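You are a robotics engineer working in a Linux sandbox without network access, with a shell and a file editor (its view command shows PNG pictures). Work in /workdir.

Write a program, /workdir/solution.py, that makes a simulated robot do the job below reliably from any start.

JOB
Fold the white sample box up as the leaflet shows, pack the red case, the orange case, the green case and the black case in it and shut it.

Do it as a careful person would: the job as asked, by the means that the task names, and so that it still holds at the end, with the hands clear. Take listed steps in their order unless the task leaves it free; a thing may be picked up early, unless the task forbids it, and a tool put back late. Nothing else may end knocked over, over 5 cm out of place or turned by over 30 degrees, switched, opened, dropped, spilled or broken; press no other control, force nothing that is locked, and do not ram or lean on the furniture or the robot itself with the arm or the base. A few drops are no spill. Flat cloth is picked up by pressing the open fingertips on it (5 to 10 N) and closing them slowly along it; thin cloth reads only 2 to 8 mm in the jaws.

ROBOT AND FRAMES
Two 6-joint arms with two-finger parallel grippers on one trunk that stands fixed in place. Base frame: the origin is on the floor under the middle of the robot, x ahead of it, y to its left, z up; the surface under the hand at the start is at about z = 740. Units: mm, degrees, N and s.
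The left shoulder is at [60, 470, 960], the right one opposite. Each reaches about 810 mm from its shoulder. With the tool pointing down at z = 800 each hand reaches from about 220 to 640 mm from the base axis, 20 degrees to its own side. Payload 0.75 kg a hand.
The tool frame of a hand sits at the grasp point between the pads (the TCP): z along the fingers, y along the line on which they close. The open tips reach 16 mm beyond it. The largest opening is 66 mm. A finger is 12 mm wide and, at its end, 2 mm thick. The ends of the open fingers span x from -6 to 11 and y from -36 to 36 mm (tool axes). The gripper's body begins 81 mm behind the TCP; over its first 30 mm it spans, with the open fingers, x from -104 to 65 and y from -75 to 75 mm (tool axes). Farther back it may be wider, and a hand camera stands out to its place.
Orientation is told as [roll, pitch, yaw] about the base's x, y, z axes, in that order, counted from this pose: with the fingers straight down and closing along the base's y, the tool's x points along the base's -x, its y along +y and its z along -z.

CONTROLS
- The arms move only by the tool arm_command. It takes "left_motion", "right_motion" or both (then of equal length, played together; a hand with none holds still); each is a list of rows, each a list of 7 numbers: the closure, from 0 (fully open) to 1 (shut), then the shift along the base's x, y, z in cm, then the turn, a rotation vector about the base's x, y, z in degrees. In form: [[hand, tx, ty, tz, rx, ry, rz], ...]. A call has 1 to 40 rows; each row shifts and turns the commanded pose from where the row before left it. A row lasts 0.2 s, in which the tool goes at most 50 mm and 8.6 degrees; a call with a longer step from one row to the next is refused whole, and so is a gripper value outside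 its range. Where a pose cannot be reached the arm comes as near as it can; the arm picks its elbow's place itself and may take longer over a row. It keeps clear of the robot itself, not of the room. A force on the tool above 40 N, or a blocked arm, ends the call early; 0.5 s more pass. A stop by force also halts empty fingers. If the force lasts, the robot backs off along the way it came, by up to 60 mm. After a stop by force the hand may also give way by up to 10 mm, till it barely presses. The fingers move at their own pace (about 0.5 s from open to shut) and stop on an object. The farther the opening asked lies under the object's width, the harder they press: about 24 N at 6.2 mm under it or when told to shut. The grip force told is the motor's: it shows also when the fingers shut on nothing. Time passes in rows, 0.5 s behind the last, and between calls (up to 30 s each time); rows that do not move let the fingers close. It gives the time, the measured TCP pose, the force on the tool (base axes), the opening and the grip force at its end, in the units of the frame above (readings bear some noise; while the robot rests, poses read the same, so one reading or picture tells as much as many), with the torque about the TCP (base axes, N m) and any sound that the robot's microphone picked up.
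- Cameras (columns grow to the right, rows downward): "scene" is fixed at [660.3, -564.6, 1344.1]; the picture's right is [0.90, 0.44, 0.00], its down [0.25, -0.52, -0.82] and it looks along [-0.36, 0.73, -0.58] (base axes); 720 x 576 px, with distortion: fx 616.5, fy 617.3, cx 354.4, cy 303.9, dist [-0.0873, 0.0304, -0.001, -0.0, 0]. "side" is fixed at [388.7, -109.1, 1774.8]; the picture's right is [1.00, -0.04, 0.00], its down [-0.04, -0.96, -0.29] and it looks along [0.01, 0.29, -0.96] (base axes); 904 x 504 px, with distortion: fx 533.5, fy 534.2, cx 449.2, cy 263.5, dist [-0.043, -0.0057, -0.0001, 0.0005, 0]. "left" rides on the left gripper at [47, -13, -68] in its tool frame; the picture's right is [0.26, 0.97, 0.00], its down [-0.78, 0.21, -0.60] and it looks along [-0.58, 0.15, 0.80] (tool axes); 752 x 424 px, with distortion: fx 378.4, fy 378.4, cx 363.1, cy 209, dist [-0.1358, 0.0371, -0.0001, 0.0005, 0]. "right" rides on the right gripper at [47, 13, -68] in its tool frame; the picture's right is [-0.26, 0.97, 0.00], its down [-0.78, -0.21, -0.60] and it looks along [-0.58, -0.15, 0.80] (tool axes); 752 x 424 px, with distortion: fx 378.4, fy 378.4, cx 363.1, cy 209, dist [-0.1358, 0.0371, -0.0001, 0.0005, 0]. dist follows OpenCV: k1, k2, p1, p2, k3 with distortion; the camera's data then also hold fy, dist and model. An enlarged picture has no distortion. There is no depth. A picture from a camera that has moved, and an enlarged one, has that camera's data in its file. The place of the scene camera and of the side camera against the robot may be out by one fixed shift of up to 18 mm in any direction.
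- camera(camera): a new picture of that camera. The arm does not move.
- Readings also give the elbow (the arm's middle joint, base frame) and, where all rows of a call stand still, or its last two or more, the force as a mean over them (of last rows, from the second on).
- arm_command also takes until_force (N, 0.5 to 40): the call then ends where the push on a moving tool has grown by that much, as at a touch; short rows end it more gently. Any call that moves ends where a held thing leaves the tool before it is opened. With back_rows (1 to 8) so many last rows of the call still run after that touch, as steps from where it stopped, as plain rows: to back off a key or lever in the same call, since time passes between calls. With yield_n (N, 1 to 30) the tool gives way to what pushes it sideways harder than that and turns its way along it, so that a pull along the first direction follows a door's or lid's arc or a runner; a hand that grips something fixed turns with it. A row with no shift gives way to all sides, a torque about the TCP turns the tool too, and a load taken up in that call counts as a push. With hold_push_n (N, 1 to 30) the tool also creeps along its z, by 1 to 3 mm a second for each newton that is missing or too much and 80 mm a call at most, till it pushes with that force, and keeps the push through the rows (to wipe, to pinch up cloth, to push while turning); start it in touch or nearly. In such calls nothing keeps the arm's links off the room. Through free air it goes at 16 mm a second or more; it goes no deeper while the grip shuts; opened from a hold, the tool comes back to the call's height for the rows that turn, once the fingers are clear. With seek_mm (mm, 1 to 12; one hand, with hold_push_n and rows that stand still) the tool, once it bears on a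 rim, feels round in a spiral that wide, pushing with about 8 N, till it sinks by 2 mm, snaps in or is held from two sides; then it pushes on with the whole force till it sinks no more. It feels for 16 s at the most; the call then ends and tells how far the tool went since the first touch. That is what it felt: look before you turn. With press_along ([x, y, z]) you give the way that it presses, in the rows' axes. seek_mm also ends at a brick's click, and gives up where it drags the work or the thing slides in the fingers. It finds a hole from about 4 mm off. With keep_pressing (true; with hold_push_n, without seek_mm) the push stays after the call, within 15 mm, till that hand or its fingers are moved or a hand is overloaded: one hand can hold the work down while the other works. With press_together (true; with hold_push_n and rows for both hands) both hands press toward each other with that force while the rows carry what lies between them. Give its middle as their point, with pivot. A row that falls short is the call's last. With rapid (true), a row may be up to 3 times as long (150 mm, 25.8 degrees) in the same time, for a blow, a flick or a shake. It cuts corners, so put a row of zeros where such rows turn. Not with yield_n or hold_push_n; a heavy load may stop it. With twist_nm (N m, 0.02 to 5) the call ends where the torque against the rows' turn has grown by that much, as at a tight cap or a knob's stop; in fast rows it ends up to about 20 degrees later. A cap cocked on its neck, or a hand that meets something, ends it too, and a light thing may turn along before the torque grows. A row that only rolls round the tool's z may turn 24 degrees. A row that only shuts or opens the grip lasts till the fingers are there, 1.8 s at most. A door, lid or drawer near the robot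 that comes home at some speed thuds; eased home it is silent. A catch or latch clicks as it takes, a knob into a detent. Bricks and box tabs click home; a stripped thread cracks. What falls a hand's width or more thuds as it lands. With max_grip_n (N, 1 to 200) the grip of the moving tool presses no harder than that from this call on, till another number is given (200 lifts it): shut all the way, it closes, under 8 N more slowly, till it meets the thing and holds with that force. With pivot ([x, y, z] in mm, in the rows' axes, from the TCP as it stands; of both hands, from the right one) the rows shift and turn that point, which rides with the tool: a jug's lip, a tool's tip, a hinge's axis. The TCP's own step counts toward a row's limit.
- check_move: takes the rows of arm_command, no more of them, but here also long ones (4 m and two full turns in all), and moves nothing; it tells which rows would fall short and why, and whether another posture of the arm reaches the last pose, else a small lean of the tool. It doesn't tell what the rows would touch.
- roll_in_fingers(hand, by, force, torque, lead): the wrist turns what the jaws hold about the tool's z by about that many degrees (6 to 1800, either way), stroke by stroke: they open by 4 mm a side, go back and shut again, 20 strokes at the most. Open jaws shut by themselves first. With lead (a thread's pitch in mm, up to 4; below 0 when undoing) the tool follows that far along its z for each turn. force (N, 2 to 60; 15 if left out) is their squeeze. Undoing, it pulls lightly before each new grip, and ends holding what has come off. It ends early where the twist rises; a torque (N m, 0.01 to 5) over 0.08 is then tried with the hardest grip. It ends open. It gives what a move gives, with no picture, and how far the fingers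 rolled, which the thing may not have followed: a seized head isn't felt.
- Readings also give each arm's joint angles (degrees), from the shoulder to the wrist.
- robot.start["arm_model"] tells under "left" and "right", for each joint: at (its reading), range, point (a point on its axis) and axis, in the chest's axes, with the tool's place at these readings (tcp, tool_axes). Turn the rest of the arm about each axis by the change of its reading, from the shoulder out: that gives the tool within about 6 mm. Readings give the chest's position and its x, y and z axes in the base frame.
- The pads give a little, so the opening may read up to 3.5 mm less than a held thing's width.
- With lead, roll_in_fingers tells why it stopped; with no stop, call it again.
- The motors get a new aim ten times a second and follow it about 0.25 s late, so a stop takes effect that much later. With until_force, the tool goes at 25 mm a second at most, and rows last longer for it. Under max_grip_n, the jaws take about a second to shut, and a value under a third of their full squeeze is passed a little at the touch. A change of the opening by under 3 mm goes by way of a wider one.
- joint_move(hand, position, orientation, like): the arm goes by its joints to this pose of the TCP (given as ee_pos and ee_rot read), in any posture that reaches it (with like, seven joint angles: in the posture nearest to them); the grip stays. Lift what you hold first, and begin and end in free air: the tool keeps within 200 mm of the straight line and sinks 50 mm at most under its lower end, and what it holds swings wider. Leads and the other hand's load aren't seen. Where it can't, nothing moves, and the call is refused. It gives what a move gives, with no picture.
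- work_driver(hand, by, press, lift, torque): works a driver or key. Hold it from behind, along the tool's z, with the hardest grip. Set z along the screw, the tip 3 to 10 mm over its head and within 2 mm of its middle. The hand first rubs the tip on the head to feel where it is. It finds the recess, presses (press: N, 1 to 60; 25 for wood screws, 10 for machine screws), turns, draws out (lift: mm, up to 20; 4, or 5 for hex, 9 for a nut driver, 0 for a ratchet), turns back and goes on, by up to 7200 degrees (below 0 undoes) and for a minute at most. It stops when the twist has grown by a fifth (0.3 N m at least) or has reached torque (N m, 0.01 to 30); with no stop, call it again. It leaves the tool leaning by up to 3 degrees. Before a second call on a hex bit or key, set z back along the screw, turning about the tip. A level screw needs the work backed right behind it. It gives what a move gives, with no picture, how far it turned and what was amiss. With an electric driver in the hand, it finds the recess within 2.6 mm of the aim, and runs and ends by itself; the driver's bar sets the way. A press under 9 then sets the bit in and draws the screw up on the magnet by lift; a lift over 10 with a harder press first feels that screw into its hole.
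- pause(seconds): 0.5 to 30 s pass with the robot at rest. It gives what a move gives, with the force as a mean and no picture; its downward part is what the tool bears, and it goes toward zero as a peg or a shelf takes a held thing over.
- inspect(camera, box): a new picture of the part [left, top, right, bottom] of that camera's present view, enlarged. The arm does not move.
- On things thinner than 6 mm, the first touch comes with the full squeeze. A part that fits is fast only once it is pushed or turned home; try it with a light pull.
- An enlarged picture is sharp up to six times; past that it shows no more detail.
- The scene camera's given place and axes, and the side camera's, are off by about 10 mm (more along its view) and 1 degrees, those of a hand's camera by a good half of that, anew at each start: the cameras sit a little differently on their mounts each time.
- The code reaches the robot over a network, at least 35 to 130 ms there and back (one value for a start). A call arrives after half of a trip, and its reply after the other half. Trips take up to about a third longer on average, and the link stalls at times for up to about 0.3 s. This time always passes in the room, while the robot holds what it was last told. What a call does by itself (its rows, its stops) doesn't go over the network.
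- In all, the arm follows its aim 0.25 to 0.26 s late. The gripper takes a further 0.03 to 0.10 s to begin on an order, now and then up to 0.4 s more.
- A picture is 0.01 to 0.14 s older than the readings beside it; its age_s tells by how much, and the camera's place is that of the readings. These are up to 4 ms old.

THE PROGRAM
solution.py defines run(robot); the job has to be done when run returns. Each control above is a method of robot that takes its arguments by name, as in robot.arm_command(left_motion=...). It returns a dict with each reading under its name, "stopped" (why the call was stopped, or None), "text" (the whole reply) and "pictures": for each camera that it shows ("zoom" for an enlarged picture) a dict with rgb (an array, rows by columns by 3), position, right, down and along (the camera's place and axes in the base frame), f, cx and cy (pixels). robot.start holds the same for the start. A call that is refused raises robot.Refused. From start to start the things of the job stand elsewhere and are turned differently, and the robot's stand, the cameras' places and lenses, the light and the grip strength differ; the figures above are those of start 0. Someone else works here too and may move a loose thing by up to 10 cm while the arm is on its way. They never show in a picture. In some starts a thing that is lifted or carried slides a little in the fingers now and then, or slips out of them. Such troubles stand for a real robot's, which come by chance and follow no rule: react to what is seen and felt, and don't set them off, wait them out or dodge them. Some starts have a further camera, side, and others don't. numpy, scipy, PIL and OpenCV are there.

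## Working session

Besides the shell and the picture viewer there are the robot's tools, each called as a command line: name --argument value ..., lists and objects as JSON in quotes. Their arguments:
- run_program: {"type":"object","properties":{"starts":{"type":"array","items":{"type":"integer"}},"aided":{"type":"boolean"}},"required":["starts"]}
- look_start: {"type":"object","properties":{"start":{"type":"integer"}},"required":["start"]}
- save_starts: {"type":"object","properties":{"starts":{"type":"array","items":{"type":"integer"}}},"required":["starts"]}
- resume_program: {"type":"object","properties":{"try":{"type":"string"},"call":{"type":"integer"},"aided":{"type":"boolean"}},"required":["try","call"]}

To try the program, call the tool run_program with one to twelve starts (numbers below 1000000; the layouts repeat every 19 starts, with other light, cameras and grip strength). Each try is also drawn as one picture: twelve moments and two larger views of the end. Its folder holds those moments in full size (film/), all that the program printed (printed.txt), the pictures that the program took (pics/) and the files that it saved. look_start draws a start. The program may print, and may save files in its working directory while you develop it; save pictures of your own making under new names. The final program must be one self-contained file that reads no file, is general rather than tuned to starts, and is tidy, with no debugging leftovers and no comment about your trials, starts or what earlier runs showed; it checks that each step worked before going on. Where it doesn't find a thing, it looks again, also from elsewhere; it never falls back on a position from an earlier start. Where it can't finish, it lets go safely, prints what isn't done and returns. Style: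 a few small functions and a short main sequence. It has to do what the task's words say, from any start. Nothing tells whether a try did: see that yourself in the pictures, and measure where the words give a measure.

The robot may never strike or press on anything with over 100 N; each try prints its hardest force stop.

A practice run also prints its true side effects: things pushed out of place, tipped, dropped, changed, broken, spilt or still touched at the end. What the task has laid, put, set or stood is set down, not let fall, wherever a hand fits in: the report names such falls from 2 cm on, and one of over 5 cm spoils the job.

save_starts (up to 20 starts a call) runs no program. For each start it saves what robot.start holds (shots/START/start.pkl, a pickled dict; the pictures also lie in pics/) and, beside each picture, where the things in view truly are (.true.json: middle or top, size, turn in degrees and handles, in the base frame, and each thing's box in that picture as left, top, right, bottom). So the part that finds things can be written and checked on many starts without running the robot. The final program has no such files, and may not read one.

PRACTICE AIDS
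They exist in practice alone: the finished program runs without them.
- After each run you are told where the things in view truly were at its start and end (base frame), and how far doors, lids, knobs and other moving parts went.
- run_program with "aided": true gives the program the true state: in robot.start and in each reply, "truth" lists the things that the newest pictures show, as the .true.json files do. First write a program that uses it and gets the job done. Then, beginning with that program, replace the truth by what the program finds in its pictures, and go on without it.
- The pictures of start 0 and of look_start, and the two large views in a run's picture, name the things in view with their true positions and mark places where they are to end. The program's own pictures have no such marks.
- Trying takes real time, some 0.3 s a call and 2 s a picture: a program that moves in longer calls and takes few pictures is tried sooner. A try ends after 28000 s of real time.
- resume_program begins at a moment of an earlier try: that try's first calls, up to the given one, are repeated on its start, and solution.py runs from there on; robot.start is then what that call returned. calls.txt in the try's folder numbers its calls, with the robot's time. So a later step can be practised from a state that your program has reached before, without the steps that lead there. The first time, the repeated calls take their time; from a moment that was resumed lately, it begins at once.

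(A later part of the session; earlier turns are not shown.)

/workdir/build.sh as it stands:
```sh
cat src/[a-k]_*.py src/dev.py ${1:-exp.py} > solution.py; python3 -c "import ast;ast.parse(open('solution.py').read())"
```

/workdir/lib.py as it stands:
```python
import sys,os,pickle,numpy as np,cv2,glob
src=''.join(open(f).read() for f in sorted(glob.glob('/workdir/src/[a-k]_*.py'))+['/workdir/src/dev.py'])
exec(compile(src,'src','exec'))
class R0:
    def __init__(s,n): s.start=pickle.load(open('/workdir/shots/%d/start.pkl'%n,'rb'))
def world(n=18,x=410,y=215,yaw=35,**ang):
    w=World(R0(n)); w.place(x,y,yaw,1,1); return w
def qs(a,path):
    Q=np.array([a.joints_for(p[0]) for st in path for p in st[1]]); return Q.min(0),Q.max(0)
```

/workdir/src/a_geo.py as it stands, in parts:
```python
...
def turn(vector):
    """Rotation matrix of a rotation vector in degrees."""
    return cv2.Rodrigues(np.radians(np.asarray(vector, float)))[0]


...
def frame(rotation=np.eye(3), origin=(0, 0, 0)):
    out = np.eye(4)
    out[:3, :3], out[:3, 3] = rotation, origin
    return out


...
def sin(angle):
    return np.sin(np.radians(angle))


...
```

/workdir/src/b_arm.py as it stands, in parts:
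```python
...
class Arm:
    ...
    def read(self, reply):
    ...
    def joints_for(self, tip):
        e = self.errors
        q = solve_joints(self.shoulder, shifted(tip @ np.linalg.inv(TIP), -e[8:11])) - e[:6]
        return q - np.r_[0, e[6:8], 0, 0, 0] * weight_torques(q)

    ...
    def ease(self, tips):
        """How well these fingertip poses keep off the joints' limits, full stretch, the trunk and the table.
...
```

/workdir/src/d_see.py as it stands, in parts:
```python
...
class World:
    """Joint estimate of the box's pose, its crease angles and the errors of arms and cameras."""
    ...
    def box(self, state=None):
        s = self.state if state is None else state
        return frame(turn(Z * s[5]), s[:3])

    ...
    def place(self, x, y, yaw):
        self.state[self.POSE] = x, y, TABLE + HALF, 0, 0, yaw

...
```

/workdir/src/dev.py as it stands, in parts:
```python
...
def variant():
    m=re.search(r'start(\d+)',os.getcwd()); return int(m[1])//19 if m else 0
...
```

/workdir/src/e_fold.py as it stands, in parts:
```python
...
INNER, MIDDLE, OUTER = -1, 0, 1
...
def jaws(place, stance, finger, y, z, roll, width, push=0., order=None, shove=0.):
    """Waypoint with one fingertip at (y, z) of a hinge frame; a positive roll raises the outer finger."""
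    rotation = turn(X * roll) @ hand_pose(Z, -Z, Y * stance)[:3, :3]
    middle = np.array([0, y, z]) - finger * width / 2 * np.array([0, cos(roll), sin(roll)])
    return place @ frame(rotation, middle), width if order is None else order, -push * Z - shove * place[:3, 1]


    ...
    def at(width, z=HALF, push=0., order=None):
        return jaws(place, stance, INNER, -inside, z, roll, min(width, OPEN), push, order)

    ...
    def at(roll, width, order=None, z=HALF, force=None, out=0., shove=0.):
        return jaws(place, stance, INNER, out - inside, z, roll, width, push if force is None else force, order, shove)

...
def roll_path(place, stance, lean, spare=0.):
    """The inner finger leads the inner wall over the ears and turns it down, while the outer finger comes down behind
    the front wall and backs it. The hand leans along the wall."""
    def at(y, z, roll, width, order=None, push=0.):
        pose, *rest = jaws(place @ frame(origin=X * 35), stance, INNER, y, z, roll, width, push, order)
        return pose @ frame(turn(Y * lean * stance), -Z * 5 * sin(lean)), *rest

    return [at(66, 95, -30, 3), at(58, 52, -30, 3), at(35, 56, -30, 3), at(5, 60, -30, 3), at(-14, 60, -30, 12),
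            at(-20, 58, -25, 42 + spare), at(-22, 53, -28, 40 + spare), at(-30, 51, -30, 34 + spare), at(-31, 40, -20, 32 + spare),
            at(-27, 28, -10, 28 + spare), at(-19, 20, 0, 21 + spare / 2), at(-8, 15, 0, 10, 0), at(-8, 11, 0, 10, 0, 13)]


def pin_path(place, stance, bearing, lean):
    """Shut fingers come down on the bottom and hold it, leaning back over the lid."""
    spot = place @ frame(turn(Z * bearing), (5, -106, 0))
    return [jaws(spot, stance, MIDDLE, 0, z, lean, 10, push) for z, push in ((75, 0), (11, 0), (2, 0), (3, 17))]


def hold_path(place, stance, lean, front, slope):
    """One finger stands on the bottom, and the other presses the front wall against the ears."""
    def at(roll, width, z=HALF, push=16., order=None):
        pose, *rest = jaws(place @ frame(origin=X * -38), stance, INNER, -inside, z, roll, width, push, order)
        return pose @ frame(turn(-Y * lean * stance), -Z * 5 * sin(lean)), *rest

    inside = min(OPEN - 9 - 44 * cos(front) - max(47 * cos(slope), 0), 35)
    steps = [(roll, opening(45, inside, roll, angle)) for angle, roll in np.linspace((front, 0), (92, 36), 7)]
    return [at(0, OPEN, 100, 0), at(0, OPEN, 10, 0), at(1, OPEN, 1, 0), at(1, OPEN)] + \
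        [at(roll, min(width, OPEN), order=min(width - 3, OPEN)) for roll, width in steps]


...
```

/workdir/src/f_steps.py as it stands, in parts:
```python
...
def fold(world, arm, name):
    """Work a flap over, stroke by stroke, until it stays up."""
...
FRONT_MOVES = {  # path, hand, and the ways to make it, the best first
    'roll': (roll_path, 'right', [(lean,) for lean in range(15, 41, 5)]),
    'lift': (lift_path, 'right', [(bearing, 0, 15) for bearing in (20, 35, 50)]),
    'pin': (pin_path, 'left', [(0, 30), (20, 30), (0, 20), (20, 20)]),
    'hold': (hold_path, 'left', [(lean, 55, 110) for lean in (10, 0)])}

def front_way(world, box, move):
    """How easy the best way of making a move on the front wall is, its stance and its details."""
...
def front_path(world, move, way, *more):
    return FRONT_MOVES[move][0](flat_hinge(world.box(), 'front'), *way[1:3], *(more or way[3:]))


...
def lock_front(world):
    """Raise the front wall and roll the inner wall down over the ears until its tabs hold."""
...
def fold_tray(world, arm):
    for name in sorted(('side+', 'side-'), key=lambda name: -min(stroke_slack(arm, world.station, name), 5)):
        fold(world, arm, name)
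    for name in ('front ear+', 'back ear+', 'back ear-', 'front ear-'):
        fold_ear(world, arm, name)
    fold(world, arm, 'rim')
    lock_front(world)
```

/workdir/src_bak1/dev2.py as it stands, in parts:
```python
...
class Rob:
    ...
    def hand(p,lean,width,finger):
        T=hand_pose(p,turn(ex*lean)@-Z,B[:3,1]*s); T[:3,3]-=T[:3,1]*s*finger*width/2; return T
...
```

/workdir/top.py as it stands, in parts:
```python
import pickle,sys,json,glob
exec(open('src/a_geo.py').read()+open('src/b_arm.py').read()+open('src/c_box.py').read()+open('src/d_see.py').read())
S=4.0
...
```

```bash
cd /workdir && cat src/g_pack.py src/h_lid.py src/dev.py exp.py; cat t7.py; cat mock.py
```

```text
# ---------------------------------------------------------------- packing
SLOTS = [(-34, -24), (34, -24), (-34, 32), (34, 32)]        # places of the cases on the box's bottom
RELEASE = 53.                                               # opening that frees a case and fits between the walls


def hold_on_case(tilt, yaw):
    """Fingertip pose on a case's sides, in the case's frame."""
    ahead = turn(Z * yaw) @ X
    return hand_pose(ahead * 7 * np.tan(np.radians(tilt)) + Z * (3 + 5 * abs(sin(tilt))),
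                     ahead * sin(tilt) - Z * cos(tilt), np.cross(Z, ahead))


HOLDS = [hold_on_case(tilt, yaw + skew) for tilt, skew in
         sorted(itertools.product(range(-10, 51, 5), (0, 12, -12, 24, -24)), key=lambda way: abs(way[0]) + 2.5 * abs(way[1]))
         for yaw in (0, 90, 180, 270)]


def obstacles(world, colour):
    """Points on whatever of the box stands up, and on the other cases."""
    square = np.array([(1, 1), (1, -1), (-1, -1), (-1, 1)]) * CASE[0] / 2
    shapes = [(pose, corners) for pose, (*_, corners) in zip(world.frames(), PANELS.values())] + \
        [(shifted(case, Z * CASE[1]), square) for name, case in world.cases.items() if name != colour]
    points = np.concatenate([apply(pose, np.array(points_along([*corners, corners[0]], 7))[:, :3] * [1, 1, 0])
                             for pose, corners in shapes])
    return points[points[:, 2] > TABLE + 9]


def fits(arm, tip, width, points):
    """Whether the hand reaches this pose from above and keeps off these points."""
    if min(arm.slack(tip), arm.slack(shifted(tip, Z * 60))) < 2:
        return False
    x, y, z = apply(np.linalg.inv(tip), np.concatenate([points, points - Z * 20, points - Z * 40])).T
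    outside = [z, x - np.interp(-z, [0, 60, 97], [5, 17, 65]), -x - np.interp(-z, [0, 60, 97], [5, 28, 104]),
               abs(y) - np.interp(-z, [0, 97], [width / 2 + 1, width / 2 + 46])]
    return np.max(outside, 0).min() > 1.5


def relay_spots(world, packer, colour):
    """Clear places on the table from which the packing hand takes a case well, the handiest first."""
    box, case = outline(world.corners()), world.cases[colour][:3, 3]
    others = [pose[:3, 3] for name, pose in world.cases.items() if name != colour]
    spots = [spot for spot in level_grid(WORKSPACE, 180, TABLE, 20.).reshape(-1, 3)
             if spot[0] > 330 and depth_in(world.table, spot) > -10 and depth_in(box, spot) < -45
             and all(np.linalg.norm(spot - other) > 85 for other in others)
             and np.linalg.norm(spot - packer.shoulder) < np.linalg.norm(case - packer.shoulder) - 25]
    carrier = min(world.arms.values(), key=lambda arm: np.linalg.norm(case - arm.shoulder))
    spots.sort(key=lambda spot: np.linalg.norm([max(np.linalg.norm(spot - arm.shoulder) - 600, 0) for arm in (packer, carrier)]) +
               .1 * np.linalg.norm(spot - case))
    return [frame(turn(Z * heading(spot - packer.shoulder)), spot) for spot in spots]


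def plan_carry(world, packer, colour, slot):
    """A hand, its hold on a case and where it sets the case down: in the box, or else nearer to the packing hand."""
    case, points = world.cases[colour], obstacles(world, colour)
    holds = {arm: list(itertools.islice((hold for hold in HOLDS if fits(arm, case @ hold, OPEN, points)), 14))
             for arm in world.arms.values()}
    ways = [(packer, hold, slot) for hold in holds[packer] if -hold[2, 2] > cos(27)]
    ways += [(arm, hold, spot) for spot in relay_spots(world, packer, colour)[:40]
             for arm in sorted(holds, key=lambda arm: np.linalg.norm(case[:3, 3] - arm.shoulder)) for hold in holds[arm][:6]]
    for arm, hold, place in ways:
        targets = [place @ frame(turn(Z * yaw)) for yaw in (0, 90, 180, 270)]
        for target in sorted(targets, key=lambda target: abs(arm.joints_for(target @ hold)[5])):
            if fits(arm, target @ hold, RELEASE, points):
                return arm, hold, target
    raise Failed(f'no hand can take the {colour} case')


def take(arm, world, colour, hold):
    """Look closely at a case from just short of it and grip it. Tells whether it is held."""
    case, short = world.cases.pop(colour), frame(origin=-Z * 70)
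    arm.swing(case @ hold @ short, OPEN)
    found = cases_in(world, world.view(arm.side), case[:3, 3], 90, case[2, 3] + CASE[1])
    seen = next((pose for pose in found.values() if np.linalg.norm((pose - case)[:2, 3]) < 30), found.get(colour))
    log('close look', colour, None if seen is None else gap(case, seen))  #D
    if seen is None:
        return False
    shift, spin = (seen - case)[:3, 3] * [1, 1, 0], wrap(4 * gap(case, seen)[5]) / 4
    case = frame(turn(Z * spin) @ case[:3, :3], case[:3, 3] + shift)
    if np.linalg.norm(shift) > 20 or abs(spin) > 12:
        world.cases[colour] = case
        return False
    arm.go(case @ hold @ frame(origin=-Z * 30), within=2)
    arm.follow([case @ hold], speed=60)
    arm.settle(case @ hold, 2, 1)
    arm.follow([arm.tip], 37)
    log('  grip', arm.width, arm.squeeze)  #D
    return holding(arm)


def holding(arm):
    return 41 < arm.width < 62 and arm.squeeze > 8


def put(arm, pose):
    """Carry a case low over the walls and set it down. Tells whether it stayed in the hand till then."""
    arm.swing(shifted(pose, Z * 55), clear=TABLE + 66)
    if not holding(arm):
        return False
    arm.follow([shifted(pose, Z * 22)])
    arm.settle(shifted(pose, Z * 22), 1.5, 2)
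    arm.follow([shifted(pose, -Z)], speed=50, free=False)
    log('  put', arm.width, arm.squeeze, gap(pose, arm.tip)[:3])  #D
    kept = holding(arm)
    arm.follow([shifted(pose, -Z)], max(RELEASE, arm.width + 6), free=False)
    arm.follow([shifted(pose, Z * 70)], free=False)
    return kept


def in_box(world, case):
    return (abs(apply(np.linalg.inv(world.box()), case[:3, 3])[:2]) < (80, 62)).all()


def note_cases(world, view, *where):
    for colour, case in cases_in(world, view, *where).items():
        world.cases = {name: pose for name, pose in world.cases.items() if np.linalg.norm((pose - case)[:2, 3]) > 35}
        world.cases[colour] = shifted(case, Z * 2 * HALF * in_box(world, case))


def seek(world, packer, colour):
    """Look for a case in the box, and then all over the table."""
    world.other(packer).park()
    world.track(packer)
    world.aim(packer, world.state[:3], 260)
    note_cases(world, world.view(packer.side), world.state[:3], 240)
    views = outlooks(world)
    while colour not in world.cases:
        view = next(views, None)
        if view is None:
            raise Failed(f'the {colour} case was not found')
        note_cases(world, view)


def pack_case(world, packer, colour):
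    for _ in range(9):
        if colour not in world.cases:
            seek(world, packer, colour)
        if in_box(world, world.cases[colour]):
            return
        slots = [world.box() @ frame(origin=(*slot, HALF)) for slot in SLOTS]
        slot = max(slots, key=lambda slot: min(50, *(np.linalg.norm((slot - case)[:2, 3]) for case in world.cases.values())))
        arm, hold, target = plan_carry(world, packer, colour, slot)
        log('carry', colour, arm.side, world.cases[colour][:2, 3], 'tilt %.0f' % np.degrees(np.arccos(-hold[2, 2])), target[:2, 3])  #D
        world.other(arm).park()
        if arm not in world.calibrated:
            world.calibrate(arm)
        if not (attempt(take, arm, world, colour, hold) and attempt(put, arm, target @ hold)):
            arm.retreat()
        elif not in_box(world, target):
            world.cases[colour] = target
    raise Failed(f'the {colour} case is not packed')


# ---------------------------------------------------------------- the lid
def lid_frame(box, back, lid):
    angles = [{'back': back, 'lid': lid}.get(name, 0) for name in NAMES[1:]]
    return panel_frames(box, angles)[NAMES.index('lid')]


def anchor(arm, box):
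    """Hold the box down with the fingertips on the near end of its front wall."""
    near = np.sign(apply(np.linalg.inv(box), arm.shoulder)[0])
    pose = box @ hand_pose((64 * near, -65.7, 48), (-near, 0, -1), Y * -near)
    arm.swing(shifted(pose, Z * 40), 6)
    arm.go(shifted(pose, Z * 9), within=2)
    arm.follow([pose, pose], speed=40, push=[0 * Z, -11 * Z])


def lift_lid(arm, box):
    """Pinch a wing and raise the lid, so that it stays clear of the table."""
    def poses(x, side):
        return [box @ hand_pose(apply(lid_frame(np.eye(4), .75 * angle, .25 * angle), (81.8 * x, 190, 15)),
                                (0, sin(.85 * angle - 33), -cos(.85 * angle - 33)), X * side) for angle in range(0, 61, 10)]

    path = max((poses(x, side) for x in (1, -1) for side in (1, -1)),
               key=lambda path: min(8, *map(arm.slack, path)) - .02 * abs(arm.joints_for(path[0])[5]))
    arm.swing(shifted(path[0], Z * 45), 24)
    arm.follow(path[:1])
    arm.follow(path[:1], 0)
    arm.follow(path[1:], speed=90, free=False)
    SNAP(arm, 'lift')  #D
    arm.follow(path[-1:], 20, free=False)
    arm.follow([path[-1] @ frame(origin=-Z * 45)], free=False)


def shut_path(arm, box):
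    """One finger gets under the raised lid and leads it over and down: the way there, over, and home."""
    near = np.sign(apply(np.linalg.inv(box), arm.shoulder)[0])

    def at(stance, back, lid, reach, lean, off=0., push=0.):
        point = apply(lid_frame(np.eye(4), back, lid), (0, 112.1 + reach, -HALF - off))
        return jaws(box @ frame(origin=X * -15 * near), stance, OUTER, *point[1:], -lean, OPEN, push)

    stance = handiest(arm, lambda stance: [at(stance, 20, 5, 120, 45)[0], at(stance, 90, 90, 95, 30)[0]])
    there = [at(stance, 25, 0, 165, 45, 5), at(stance, 6, 0, 150, 45), at(stance, 8, 0, 112, 45)]
    over = [at(stance, back, lid, reach, 45) for back, lid, reach in
            ((18, 6, 108), (30, 15, 104), (45, 25, 100), (60, 35, 100), (72, 45, 100), (80, 55, 100), (83, 65, 100))]
    home = [at(stance, 82, 75, 100, 40), at(stance, 82, 85, 100, 35), at(stance, 85, 90, 100, 32), at(stance, 90, 90, 100, 30),
            at(stance, 90, 90, 102, 30, push=12)]
    return there, over, home


def shut(arm, world, helper):
    box = world.box()
    anchor(helper, box)
    SNAP(helper, 'anchor')  #D
    lift_lid(arm, box)
    there, over, home = shut_path(arm, box)
    arm.swing(there[0][0], OPEN, TABLE + 170)
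    SNAP(arm, 'there')  #D
    perform(arm, [(90, there[1:] + over[:2])])
    SNAP(arm, 'o2')  #D
    perform(arm, [(90, over[2:5])])
    SNAP(arm, 'o5')  #D
    perform(arm, [(90, over[5:])])
    SNAP(arm, 'o7')  #D
    helper.follow([helper.tip @ frame(origin=-Z * 10), helper.tip @ frame(origin=-Z * 70)], free=False)
    helper.park()
    for k, point in enumerate(home):
        perform(arm, [(40, [point])])
        SNAP(arm, 'h%d' % k)  #D
    arm.robot.pause(seconds=4)
    arm.follow([shifted(arm.tip, Z * 90)], free=False)
    SNAP(arm, 'up')  #D


def close_lid(world, packer):
    closer = world.arms['left' if cos(world.state[5]) > 0 else 'right']
    helper = world.other(closer)
    world.other(packer).park()
    world.station = frame(turn(Z * (90 - 70 * closer.sign)), (490, 40 * closer.sign, TABLE + HALF))
    bring(world, packer, world.station)
    for arm in (helper, closer):
        if arm not in world.calibrated:
            world.other(arm).park()
            world.calibrate(arm)
    helper.park()
    for name in ('wing+', 'wing-', 'flap'):
        fold(world, closer, name)
    bring(world, closer, world.station)
    shut(closer, world, helper)
    closer.park()
    SNAP(closer, 'end')  #D


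def run(robot):
    world = World(robot)
    WORLD(world)  #D
    arm = survey(world)
    fold_tray(world, arm)
    for colour in COLOURS:
        pack_case(world, arm, colour)
    close_lid(world, arm)


# ---- development harness
import pickle, sys, time, os, traceback
np.set_printoptions(precision=1, suppress=True, linewidth=220)
TRUE={'right side':'side+','left side':'side-','right front ear':'front ear+','left front ear':'front ear-','right back ear':'back ear+','left back ear':'back ear-','front wall':'front','wall top':'rim','inner wall':'inner','back wall':'back','lid':'lid','right lid wing':'wing+','left lid wing':'wing-','lid flap':'flap'}
SHORT=dict(zip(NAMES,'B s+ s- fe+ fe- be+ be- F rim in bk lid w+ w- flap'.split()))
class Rob:
    def __init__(s,r): s.r=r; s.n=0; s.start=r.start; s.Refused=r.Refused; s.last=r.start; s.truth=r.start.get('truth'); s.clock=0; s.trace=[]
    def __getattr__(s,k):
        def f(**kw):
            s.n+=1; r=getattr(s.r,k)(**kw); s.last=r; s.clock=r.get('clock',s.clock)
            if r.get('pictures'): s.truth=r.get('truth')
            if k=='arm_command':
                extra=[' '.join(l for l in r['text'].split('chest axes')[-1].split('\n')[1:] if not l.startswith('stops so far'))]
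                if extra and extra[0].strip(): log('   !!',extra[0].strip()[:300])
            return r
        return f
RB=None; LOG=None
def log(*a):
    if LOG: print('[%d %.0fs]'%(RB.n,RB.clock),*a,file=LOG,flush=True)
    else: print(*a)
def truth_angles():
    return {TRUE[t['name'][17:]]:t['now'] for t in RB.truth or [] if t['name'][17:] in TRUE}
def truth_box():
    for t in RB.truth or []:
        if t['name']=='white sample box': return t
def tstr():
    b=truth_box(); a=truth_angles()
    return ('T(%d %d %d y%d t%d) '%(*b['centre'],b['yaw'],b['tilt']) if b else '')+' '.join('%s=%.0f'%(SHORT[k],a[k]) for k in NAMES if k in a and abs(a[k])>.7)
def overlay(w,view,state):
    im=view.picture['rgb'][...,::-1].copy(); C=w.camera(view.name,view.picture,state)
    for u in project(view.picture,C,box_edges(w.frames(state),C)[1]):
        if abs(u).max()<3000: cv2.circle(im,(int(u[0]*8),int(u[1]*8)),8,(0,0,255),-1,cv2.LINE_AA,3)
    return im
def DEBUG(w,view,state,share):
    global LASTLOOK
    LASTLOOK=view,state,share
    if RB is None: return
    t=truth_angles(); bad=' '.join('%s~%.0f'%(SHORT[k],state[slot(k)]) for k in t if abs(state[slot(k)]-t[k])>5)
    log('look',view.name,'%.2f'%share,'E(%.0f %.0f y%.0f)'%tuple(state[[0,1,5]]),bad,'|',tstr())
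    os.makedirs('dbg',exist_ok=True); cv2.imwrite('dbg/%03d_%s.jpg'%(RB.n,view.name),overlay(w,view,state))
    if share<=SURE or bad: pickle.dump((w.state,w.cov,view.name,view.picture),open('dbg/%03d.pkl'%RB.n,'wb'))
def where(w,a,tag=''):
    B=np.linalg.inv(w.box()); log(tag,'tip',apply(B,a.tip[:3,3]),'err',B[:3,:3]@gap(a.true_tool(a.goal)@TIP,a.tip)[:3],'f',a.force.round(),'w',a.width,a.squeeze)
def snap(w,tag='',centre=(0,-40,30),r=110):
    v=w.view('scene',apply(w.box(),[centre]),r); os.makedirs('dbg',exist_ok=True); cv2.imwrite('dbg/%03d_z%s.jpg'%(RB.n,tag),v.picture['rgb'][...,::-1]); T=list(RB.truth or [])
    if 'side' in w.misses:
        v=w.view('side',apply(w.box(),[centre]),r); cv2.imwrite('dbg/%03d_y%s.jpg'%(RB.n,tag),v.picture['rgb'][...,::-1]); RB.truth=T+list(RB.truth or [])
    log('snap',tag,tstr())
def variant():
    m=re.search(r'start(\d+)',os.getcwd()); return int(m[1])//19 if m else 0
def PAINTS(f):
    global LASTP
    LASTP=f
def WORLD(w):
    global W
    W=w
def SNAP(a,tag):
    where(W,a,tag); lid=not(tag[0] in 'pr'); snap(W,tag,(0,50,50) if lid else (0,-50,30),170 if lid else 110)
_track=World.track
def cheat_track(w,arm,guesses=({},),shift=27,spin=12):
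    try: _track(w,arm,guesses,shift,spin); lost=False
    except Failed:
        if not RB.start.get('truth'): raise
        lost=True
    if not RB.start.get('truth'): return
    t=truth_angles(); b=truth_box()
    def wrong(): return [k for k in t if abs(t[k]-w.angle(k))>(9 if k not in('rim','inner') and 'ear' not in k else 16)]
    if lost or wrong() or not b or np.linalg.norm(b['centre'][:2]-w.state[:2])>14:
        RB.camera(camera='scene'); t=t|truth_angles(); b=truth_box() or b; log('CHEAT','lost'*lost,wrong(),tstr())
        if lost or np.linalg.norm(b['centre'][:2]-w.state[:2])>14: w.place(*b['centre'][:2],b['yaw'])
        for k in (t if lost else wrong()): w.expect(k,t[k],2)
        w.loosen(3,1.5); w.aim(arm,w.state[:3],250); w.look(w.view(arm.side),widest=20)
World.track=cheat_track
if 'run' in globals(): job=run
def run(robot):
    global RB,LOG
    RB=Rob(robot); LOG=open('log.txt','w')
    try: job(RB); log('END')
    except Exception: log("ERR "+" ".join(traceback.format_exc().split("\n")[-7:])[-500:])
def PLAY(arm,speed,points,tag,cuts):
    i=0
    for j in [c for c in cuts if c<len(points)]+[len(points)]:
        perform(arm,[(speed,points[i:j])]); i=j; SNAP(arm,'%s%d'%(tag,j))
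def MODE(count): return count in ((2,3),(1,2))[variant()%2]
def UPTO(count): return 9 if variant()%2==1 and count==0 else None
def CHEAT(w):
    if not RB.start.get('truth'): return
    t=truth_angles(); bad=[k for k in t if abs(t[k]-w.angle(k))>12]
    for k in bad: w.expect(k,t[k],3)
    if bad: log('CHEAT',bad,tstr())
from t6 import *
import time
for n in range(19):
    w=World(R0(n)); th=things(n); b=[t for t in th if t['name']=='white sample box'][0]; w.place(*b['centre'][:2],b['yaw'])
    w.cases={i:frame(turn(Z*t['yaw']),np.r_[t['centre'][:2],TABLE]) for i,t in enumerate(th) if t['name']=='case'}
    L,R=w.arms.values(); s1=choose_station(w,L); w.place(*s1[:2,3],b['yaw'])
    for k in NAMES[1:]: w.expect(k,80 if 'side' in k else 66 if 'ear' in k else 15*(k=='rim'),1)
    t=time.time(); s2=front_station(w); t=time.time()-t; cr=crowding(w,footprint(w),s2,FINGER_PLACES[2:]); w.place(*s2[:2,3],heading(s2[:,0]))
    W_={m:front_way(w,s2,m) for m in FRONT_MOVES}; P={m:[p[0] for p in front_path(w,m,W_[m])] for m in W_}
    def clr(a,b): return min(np.linalg.norm(apply(P[a][-1],HULL)[:,None]-apply(p,HULL),axis=2).min() for p in P[b])
    print(n,s1[:2,3],b['yaw'],'->',s2[:2,3],'%.0f'%heading(s2[:,0]),'crowd %.0f'%cr,' '.join('%s%s'%(m,np.array(v[:4 if m=='pin' else 3]).round(1)) for m,v in W_.items()),'clear %.0f %.0f %.0f'%(clr('pin','lift'),clr('pin','roll'),clr('hold','roll')),'%.1fs'%t)
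"""Kinematic dry run of solution.py, to catch Python errors: python3 mock.py START"""
import sys,os,pickle,copy,numpy as np,cv2
n=int(sys.argv[1]); S=pickle.load(open('/workdir/shots/%d/start.pkl'%n,'rb')); os.makedirs('/tmp/mock%d'%n,exist_ok=True); os.chdir('/tmp/mock%d'%n)
G={}; exec(compile(open('/workdir/solution.py').read(),'solution.py','exec'),G)
import json
class M:
    class Refused(Exception): pass
    def __init__(s):
        s.start=copy.copy(S); s.st={k:v for k,v in S.items() if k!='pictures'}; s.t=0; s.T={}
        s.truth=json.load(open('/workdir/shots/%d/pics/000_scene.true.json'%n))['things']; s.start['truth']=s.truth
        if len(sys.argv)>2:
            d=pickle.load(open('/workdir/runs/'+sys.argv[2],'rb'))
            for k in('left','right'): s.set(k,d['arms'][k]['aim'])
            s.start.update(s.st)
        for k in('left','right'):
            r,p,y=s.st[k+'_ee_rot']; t=G['turn']; s.T[k]=G['frame'](t(G['Z']*y)@t(G['Y']*p)@t(G['X']*r)@G['DOWN'],s.st[k+'_ee_pos'])
    def set(s,k,T):
        from scipy.spatial.transform import Rotation as R
        s.T[k]=T; s.st[k+'_ee_pos']=list(T[:3,3]); s.st[k+'_ee_rot']=list(R.from_matrix(T[:3,:3]@G['DOWN'].T).as_euler('xyz',degrees=True))
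    def rep(s,**k): return dict(s.st,clock=s.t,stopped=None,text='chest axes\n',pictures={},truth=s.truth)|k
    def arm_command(s,**kw):
        for k in('left','right'):
            rows=kw.get(k+'_motion')
            if rows:
                assert 1<=len(rows)<=40; T=s.T[k]
                for r in rows:
                    assert 0<=r[0]<=1 and np.linalg.norm(r[1:4])<=5 and np.linalg.norm(r[4:])<=8.6 and np.isfinite(r).all(),r
                    T=G['advance'](T,np.r_[np.array(r[1:4])*10,r[4:]])
                s.set(k,T); s.st[k+'_gripper_width']=min(66*(1-rows[-1][0])+3,66); s.st[k+'_gripper_force']=10.; m=len(rows)
        s.t+=.2*m+.6; return s.rep()
    def pause(s,seconds): s.t+=seconds; return s.rep()
    def camera(s,camera): return s.rep(pictures={camera:S['pictures'].get(camera,S['pictures']['scene'])})
    def inspect(s,camera,box): return s.rep(pictures={'zoom':S['pictures']['scene']})
W=G['World']; look0=W.look; cases0=G['cases_in']; cnt={}
def look(s,view,guesses=({},),shift=0,spin=0,widest=14):
    if shift>200: return look0(s,view,guesses,shift,spin,widest)
    g=guesses[0]
    if len(g)==3: g=guesses[-1]; [s.expect(k,90,1) for k in ('side+','side-','front ear+','front ear-')]
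    elif g: k=list(g)[0]; a=s.angle(k); g={k:69 if 'ear' in k else min([x for x in (25,37,67,86,95) if x>a]+[95]) if k!='front' else a+25}
    for a,b in g.items(): s.expect(a,b,2)
    return True
W.look=look; W.track=G['_track']; TR={}
def cases(w,view,centre=None,reach=560,top=0):
    if not TR: TR.update(cases0(w,G['View']('scene',S['pictures']['scene']))|cases0(w,G['View']('side',S['pictures']['side'])))
    return dict(TR)
G['cases_in']=cases; put0=G['put']; take0=G['take']; CUR=[]
def take(arm,w,c,hold): CUR[:]=c,hold; return take0(arm,w,c,hold)
def put(arm,pose): TR[CUR[0]]=pose@np.linalg.inv(CUR[1]); return put0(arm,pose)
G['take'],G['put']=take,put; G['holding']=lambda a:True; G['RIM_STRIP']=None; G['snap']=lambda *a:0; G['DEBUG']=lambda *a:0
G['run'](M()); L=open('log.txt').read().split('\n'); import re; print('\n'.join(l[:300] for l in L if re.search(os.environ.get('G','ERR|FAIL|END|carry'),l)))
```

```bash
cd /workdir && python3 - <<'E'
import re
p='src/e_fold.py'; s=open(p).read()
s=s.replace("jaws(place @ frame(origin=X * 35), stance, INNER, y, z, roll, width, push, order)","jaws(place @ frame(origin=X * 38), stance, INNER, y, z, roll, width, push, order)")
s=s.replace("at(-27, 28, -10, 28 + spare), at(-19, 20, 0, 21 + spare / 2), at(-8, 15, 0, 10, 0), at(-8, 11, 0, 10, 0, 13)]",
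 "at(-27, 28, -10, 28 + spare), at(-19, 21, -3, 21 + spare / 2), at(-8, 18, -3, 10, 0), at(-8, 15, -3, 10, 0, 13)]")
a=s.index("def pin_path"); b=s.index("def hold_path")
s=s[:a]+'''def pin_path(place, stance, roll, lean):
    """Shut fingers come down on the bottom and hold it, leaning away from the other hand."""
    spot = place @ frame(origin=(-12, -100, 0))
    return [(pose @ frame(turn(-Y * lean * stance), -Z * 5 * sin(lean)), *rest) for pose, *rest in
            (jaws(spot, stance, MIDDLE, 0, z, roll, 10, push) for z, push in ((75, 0), (11, 0), (2, 0), (3, 17)))]


'''+s[b:]
s=s.replace("place @ frame(origin=X * -38), stance, INNER, -inside","place @ frame(origin=X * -48), stance, INNER, -inside")
open(p,'w').write(s)
p='src/f_steps.py'; s=open(p).read()
s=s.replace("[(lean,) for lean in range(15, 41, 5)]","[(lean,) for lean in (30, 35, 40)]")
s=s.replace("[(0, 30), (20, 30), (0, 20), (20, 20)]","[(30, 15), (25, 15), (30, 5)]")
s=s.replace("[(lean, 55, 110) for lean in (10, 0)]","[(lean, 55, 110) for lean in (15, 10)]")
open(p,'w').write(s)
p='src/b_arm.py'; s=open(p).read()
open(p,'w').write(s)
E
sh build.sh; cat t6.py | head -20; python3 t7.py
```

```text
from lib import *
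import json
def things(n):
    out={}
    for f in glob.glob('shots/%d/pics/*.true.json'%n):
        d=json.load(open(f)); d=d if isinstance(d,list) else d.get('things',d)
        for t in d:
            if 'centre' in t and not t['name'].startswith('white sample box ') and not t['name'].startswith('white sample box:'): out[(t['name'],tuple(t['centre']))]=t
    return list(out.values())
def blank(x,y,yaw):
    F=panel_frames(frame(turn(Z*yaw),(x,y,0)),np.zeros(14))
    return [apply(p,np.c_[o,np.zeros(len(o))])[:,:2] for p,(*_,o) in zip(F,PANELS.values())]
def rect(t):
    return apply(frame(turn(Z*t['yaw']),t['centre']),np.array([(1,1,0),(1,-1,0),(-1,-1,0),(-1,1,0)])*np.array(t['size'])/2)[:,:2]
if __name__=='__main__':
    ims=[]
    for n in range(19):
        im=np.full((250,380,3),255,'u1'); P=lambda p:np.c_[190-np.array(p)[:,1]/4,235-np.array(p)[:,0]/4].astype('i4')
        for v in range(-600,601,200): cv2.polylines(im,[P([(0,v),(900,v)])],0,(225,225,225)); cv2.polylines(im,[P([(v+200,-700),(v+200,700)])],0,(225,225,225))
        for s in (1,-1): cv2.circle(im,tuple(P([(60,470*s)])[0].tolist()),590//4,(255,200,200))
0 [380. 260.] 34.0 -> [400. 180.] 35 crowd 8 roll[ 2.5 -1.  30. ] lift[ 3.8  1.  50. ] pin[ 4. -1. 30. 15.] hold[ 4. -1. 15.] clear 62 45 34 1.8s
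1 [380. 210.] -12.0 -> [380. 140.] 25 crowd 0 roll[ 2.2 -1.  30. ] lift[ 3.8  1.  50. ] pin[ 4. -1. 30. 15.] hold[ 4. -1. 15.] clear 62 45 34 3.2s
2 [380. 200.] 58.0 -> [380. 160.] 45 crowd 0 roll[ 2.5 -1.  30. ] lift[ 3.8  1.  50. ] pin[ 4. -1. 30. 15.] hold[ 4. -1. 15.] clear 62 45 34 0.5s
3 [380. 200.] 60.0 -> [380. 200.] 35 crowd 0 roll[ 2.4 -1.  35. ] lift[ 2.8  1.  50. ] pin[ 4. -1. 30. 15.] hold[ 4. -1. 15.] clear 62 49 40 0.7s
4 [380. 200.] 35.0 -> [380. 120.] 35 crowd 0 roll[ 2.5 -1.  30. ] lift[ 2.5 -1.  20. ] pin[ 4. -1. 30. 15.] hold[ 4. -1. 15.] clear 69 45 34 0.4s
5 [380. 270.] 58.0 -> [340. 200.] 45 crowd 76 roll[ 2.5 -1.  30. ] lift[ 3.8  1.  50. ] pin[ 4. -1. 30. 15.] hold[ 4. -1. 15.] clear 62 45 34 1.2s
6 [390. 220.] -5.0 -> [400. 120.] 25 crowd 0 roll[ 2.5 -1.  30. ] lift[ 3.8  1.  50. ] pin[ 4. -1. 30. 15.] hold[ 2.2 -1.  10. ] clear 62 45 30 3.7s
7 [380. 200.] 61.0 -> [380. 120.] 45 crowd 0 roll[ 3.9  1.  35. ] lift[ 2.3 -1.  50. ] pin[ 4. -1. 30. 15.] hold[ 4. -1. 15.] clear 63 51 26 0.5s
8 [380. 240.] 84.0 -> [340. 200.] 45 crowd 18 roll[ 2.5 -1.  30. ] lift[ 3.8  1.  50. ] pin[ 4. -1. 30. 15.] hold[ 4. -1. 15.] clear 62 45 34 0.9s
9 [380. 240.] 37.0 -> [340. 200.] 45 crowd 42 roll[ 2.5 -1.  30. ] lift[ 3.8  1.  50. ] pin[ 4. -1. 30. 15.] hold[ 4. -1. 15.] clear 62 45 34 1.3s
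10 [380. 210.] 41.0 -> [380. 160.] 45 crowd 0 roll[ 2.5 -1.  30. ] lift[ 3.8  1.  50. ] pin[ 4. -1. 30. 15.] hold[ 4. -1. 15.] clear 62 45 34 0.5s
11 [380. 200.] 26.0 -> [380. 180.] 25 crowd 0 roll[ 2.5 -1.  30. ] lift[ 3.9  1.  35. ] pin[ 4. -1. 30. 15.] hold[ 4. -1. 15.] clear 68 45 34 0.4s
12 [380. 250.] 84.0 -> [340. 200.] 45 crowd 51 roll[ 2.5 -1.  30. ] lift[ 3.8  1.  50. ] pin[ 4. -1. 30. 15.] hold[ 4. -1. 15.] clear 62 45 34 0.9s
13 [390. 220.] -3.0 -> [400. 120.] 25 crowd 0 roll[ 2.5 -1.  30. ] lift[ 3.8  1.  50. ] pin[ 4. -1. 30. 15.] hold[ 2.2 -1.  10. ] clear 62 45 30 4.0s
14 [380. 210.] -22.0 -> [380. 140.] 25 crowd 0 roll[ 2.2 -1.  30. ] lift[ 3.8  1.  50. ] pin[ 4. -1. 30. 15.] hold[ 4. -1. 15.] clear 62 45 34 3.2s
15 [380. 210.] 148.0 -> [380.  80.] 45 crowd 0 roll[ 4.  1. 30.] lift[ 2.4 -1.  35. ] pin[ 4. -1. 30. 15.] hold[ 4. -1. 15.] clear 68 47 18 0.8s
16 [410. 260.] 79.0 -> [380. 200.] 35 crowd 41 roll[ 2.4 -1.  35. ] lift[ 2.8  1.  50. ] pin[ 4. -1. 30. 15.] hold[ 4. -1. 15.] clear 62 49 40 2.1s
17 [390. 220.] 171.0 -> [380.  80.] 45 crowd 0 roll[ 4.  1. 30.] lift[ 2.4 -1.  35. ] pin[ 4. -1. 30. 15.] hold[ 4. -1. 15.] clear 68 47 18 1.3s
18 [390. 220.] 31.0 -> [380. 160.] 35 crowd 0 roll[ 2.5 -1.  30. ] lift[ 3.8  1.  50. ] pin[ 4. -1. 30. 15.] hold[ 4. -1. 15.] clear 62 45 34 0.6s
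```

View /workdir/start0/pics/000_scene.png

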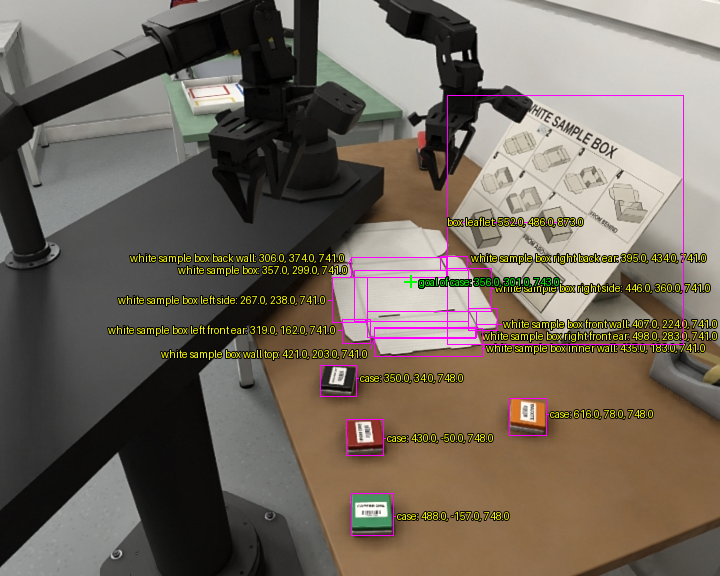

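```bash
cd /workdir && python3 - <<'E'
p='src/f_steps.py'; s=open(p).read()
s=s.replace("""    fold(world, arm, 'rim')
    lock_front(world)""","""    if variant() == 2: return  #D
    fold(world, arm, 'rim')
    lock_front(world)""")
open(p,'w').write(s)
E
sh build.sh; nproc; for n in 4 15; do G='ERR|FAIL|END|bring|station|roll|lift|hold|LOCK|carry' python3 mock.py $n & done; wait
```

```text
2
[14 18s] station [380. 210.] {'red': array([ 224.4, -345.1]), 'orange': array([ 358.7, -301.1]), 'green': array([ 455., -424.]), 'black': array([ 344.5, -429.3])}
[14 18s] bring [-78.2 144.1   0.    0.    0.    0. ]
[62 115s] bring [ 0.  0.  0.  0.  0. 16.]
[150 298s] station [380.  80.] 45.0
[150 298s] bring [   0.  -130.     0.     0.     0.  -118.5]
[173 338s] lift (2.4, -1, 35, 0, 15) (np.float64(0.0), np.float64(25.0))
[183 360s] roll (4.0, 1, 30) 0 None
[191 375s] FAIL the right arm cannot reach that far
[199 385s] LOCKED
[199 385s] carry red right [ 224.4 -345.1] tilt 0 [350. -80.]
[217 408s] carry red left [350. -80.] tilt 15 [372.9  39. ]
[239 431s] carry orange right [ 358.7 -301.1] tilt 0 [350. -80.]
[254 449s] carry orange left [350. -80.] tilt 15 [421.   87.1]
[275 472s] carry green right [ 455. -424.] tilt 0 [350. -80.]
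[293 492s] carry green left [350. -80.] tilt 15 [333.3  78.6]
[312 513s] carry black right [ 344.5 -429.3] tilt 0 [350. -80.]
[326 533s] carry black left [350. -80.] tilt 15 [381.4 126.7]
[343 552s] bring [110. -40.   0.   0.   0. -25.]
[491 833s] lift tip [-88.8 133.7 118.1] err [-7.   8.3 12.6] f [-1.  1. -2.] w 3.0 10.0
[507 867s] END
[14 20s] station [380. 200.] {'red': array([ 578.1, -133.2]), 'orange': array([541.2, -16.5]), 'green': array([504.5, -90.1]), 'black': array([621.2,  82.1])}
[14 20s] bring [27.9 73.3  0.   0.   0.   0. ]
[137 277s] station [380. 140.] 35.0
[137 277s] bring [  0.  -60.    0.    0.    0.    0.5]
[160 313s] lift (3.8, 1, 50, 0, 15) (np.float64(0.0), np.float64(25.0))
[171 339s] roll (3.9, 1, 35) 0 None
[177 358s] FAIL the right arm cannot reach that far
[185 368s] LOCKED
[185 368s] carry red right [ 578.1 -133.2] tilt 15 [350. -20.]
[201 388s] carry red left [350. -20.] tilt 0 [365.9 100.8]
[223 411s] carry orange right [541.2 -16.5] tilt 25 [350. -20.]
[237 429s] carry orange left [350. -20.] tilt 0 [421.6 139.8]
[257 452s] carry green right [504.5 -90.1] tilt 0 [350. -20.]
[275 475s] carry green left [350. -20.] tilt 0 [333.8 146.7]
[294 497s] carry black left [621.2  82.1] tilt 45 [530. 180.]
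[310 514s] carry black left [530. 180.] tilt 0 [389.5 185.7]
[330 534s] bring [ 110. -100.    0.    0.    0.  -15.]
[476 810s] lift tip [-78.8 118.6 113.8] err [ 3.  -6.9  8.4] f [-0. -0. -0.] w 3.0 10.0
[492 844s] END
```

```bash
cd /workdir && grep -v look /tmp/mock4/log.txt | sed -n '/roll/,/LOCKED/p' | cut -c1-200; cat > t11.py <<'E'
from t6 import *
w=World(R0(4))
for st in ((380,140,35),(380,80,45),(380,160,45),(400,120,25)):
    w.place(*st); way=front_way(w,w.box(),'roll'); print(st,way)
    for p in front_path(w,'roll',way): print('  ',w.arms['right'].joints_for(p[0]).round(),'%.1f'%w.arms['right'].ease([p[0]]))
E
python3 t11.py
```

```text
[171 339s] roll (3.9, 1, 35) 0 None
[174 352s] CHEAT ['back ear+', 'side+', 'front ear-', 'inner', 'rim', 'front ear+', 'front'] T(361 115 741 y35 t0) 
[177 358s] pr3 tip [-42.6 -59.6  53.4] err [-4.6  2.1 -6.1] f [-0. -0.  0.] w 15.000000000000004 10.0
[177 358s] FAIL the right arm cannot reach that far
[185 368s] pz tip [34.2 20.8 99.3] err [ 4.3 -3.   5.8] f [-0. -0. -0.] w 45.0 10.0
[185 368s] LOCKED
(380, 140, 35) (3.9, 1, 35)
   [ 46.  34.  93.  60.  20. 150.] 11.5
   [ 47.  40.  93.  74.  17. 135.] 8.7
   [ 50.  40.  91.  69.  15. 142.] 7.2
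   [ 54.  41.  89.  61.  14. 153.] 5.5
   [ 55.  42.  87.  57.  13. 158.] 4.7
   [ 56.  42.  87.  36.  12. 176.] -8.5
   [ 56.  43.  87.  54.  11. 160.] 3.3
   [ 56.  44.  86.  61.  12. 154.] 3.5
   [  59.   45.   83.    5.   12. -154.] 4.3
   [  62.   47.   79.  -23.   20. -130.] 6.6
   [  64.   49.   76.  -33.   26. -124.] 8.2
   [  63.   49.   77.  -33.   25. -124.] 9.5
   [  63.   49.   77.  -34.   25. -124.] 9.6
(380, 80, 45) (4.0, 1, 30)
   [ 37.  36.  89.  53.  39. 142.] 26.0
   [ 38.  41.  89.  59.  35. 135.] 25.5
   [ 40.  40.  90.  59.  33. 137.] 25.2
   [ 44.  39.  91.  59.  31. 140.] 22.9
   [ 46.  39.  91.  59.  30. 141.] 21.5
   [ 47.  39.  91.  52.  26. 146.] 18.4
   [ 46.  41.  91.  59.  28. 141.] 19.7
   [ 47.  41.  90.  62.  28. 139.] 20.1
   [ 51.  41.  90.  42.  22. 155.] 12.6
   [  54.   41.   89.   12.   19. -179.] -10.9
   [  56.   42.   88.   -9.   20. -161.] 7.3
   [  56.   42.   88.   -8.   20. -162.] 6.1
   [  56.   43.   88.   -8.   19. -162.] 6.3
(380, 160, 45) (2.5, -1, 30)
   [ 44.  45.  69.  43.  41. -21.] 17.7
   [ 44.  50.  70.  47.  36. -25.] 16.2
   [ 47.  49.  70.  46.  35. -22.] 16.6
   [ 50.  49.  69.  44.  34. -18.] 16.7
   [ 52.  50.  69.  43.  33. -16.] 16.1
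   [ 53.  50.  68.  34.  32. -10.] 15.9
   [ 52.  51.  69.  41.  32. -15.] 15.0
   [ 53.  52.  68.  44.  31. -17.] 14.4
   [56. 52. 66. 23. 30. -1.] 14.1
   [59. 53. 64.  3. 32. 15.] 12.8
   [61. 55. 62. -9. 34. 23.] 11.5
   [60. 54. 62. -9. 34. 22.] 11.5
   [60. 55. 62. -9. 34. 22.] 11.2
(400, 120, 25) (2.5, -1, 30)
   [ 46.  31.  97.  47.  18. -12.] 9.9
   [ 47.  37.  97.  61.  14. -26.] 6.1
   [ 50.  38.  94.  53.  13. -15.] 5.4
   [53. 39. 90. 40. 13.  0.] 5.3
   [55. 40. 88. 34. 13.  7.] 5.2
   [55. 41. 87. 15. 15. 24.] 6.6
   [55. 42. 88. 29. 12. 11.] 4.5
   [55. 43. 87. 36. 12.  6.] 3.9
   [58. 44. 82. -5. 19. 43.] 10.5
   [ 61.  47.  76. -21.  28.  55.] 18.3
   [ 63.  50.  72. -28.  36.  58.] 15.6
   [ 62.  49.  73. -28.  35.  58.] 15.9
   [ 62.  50.  73. -28.  34.  58.] 15.2
```

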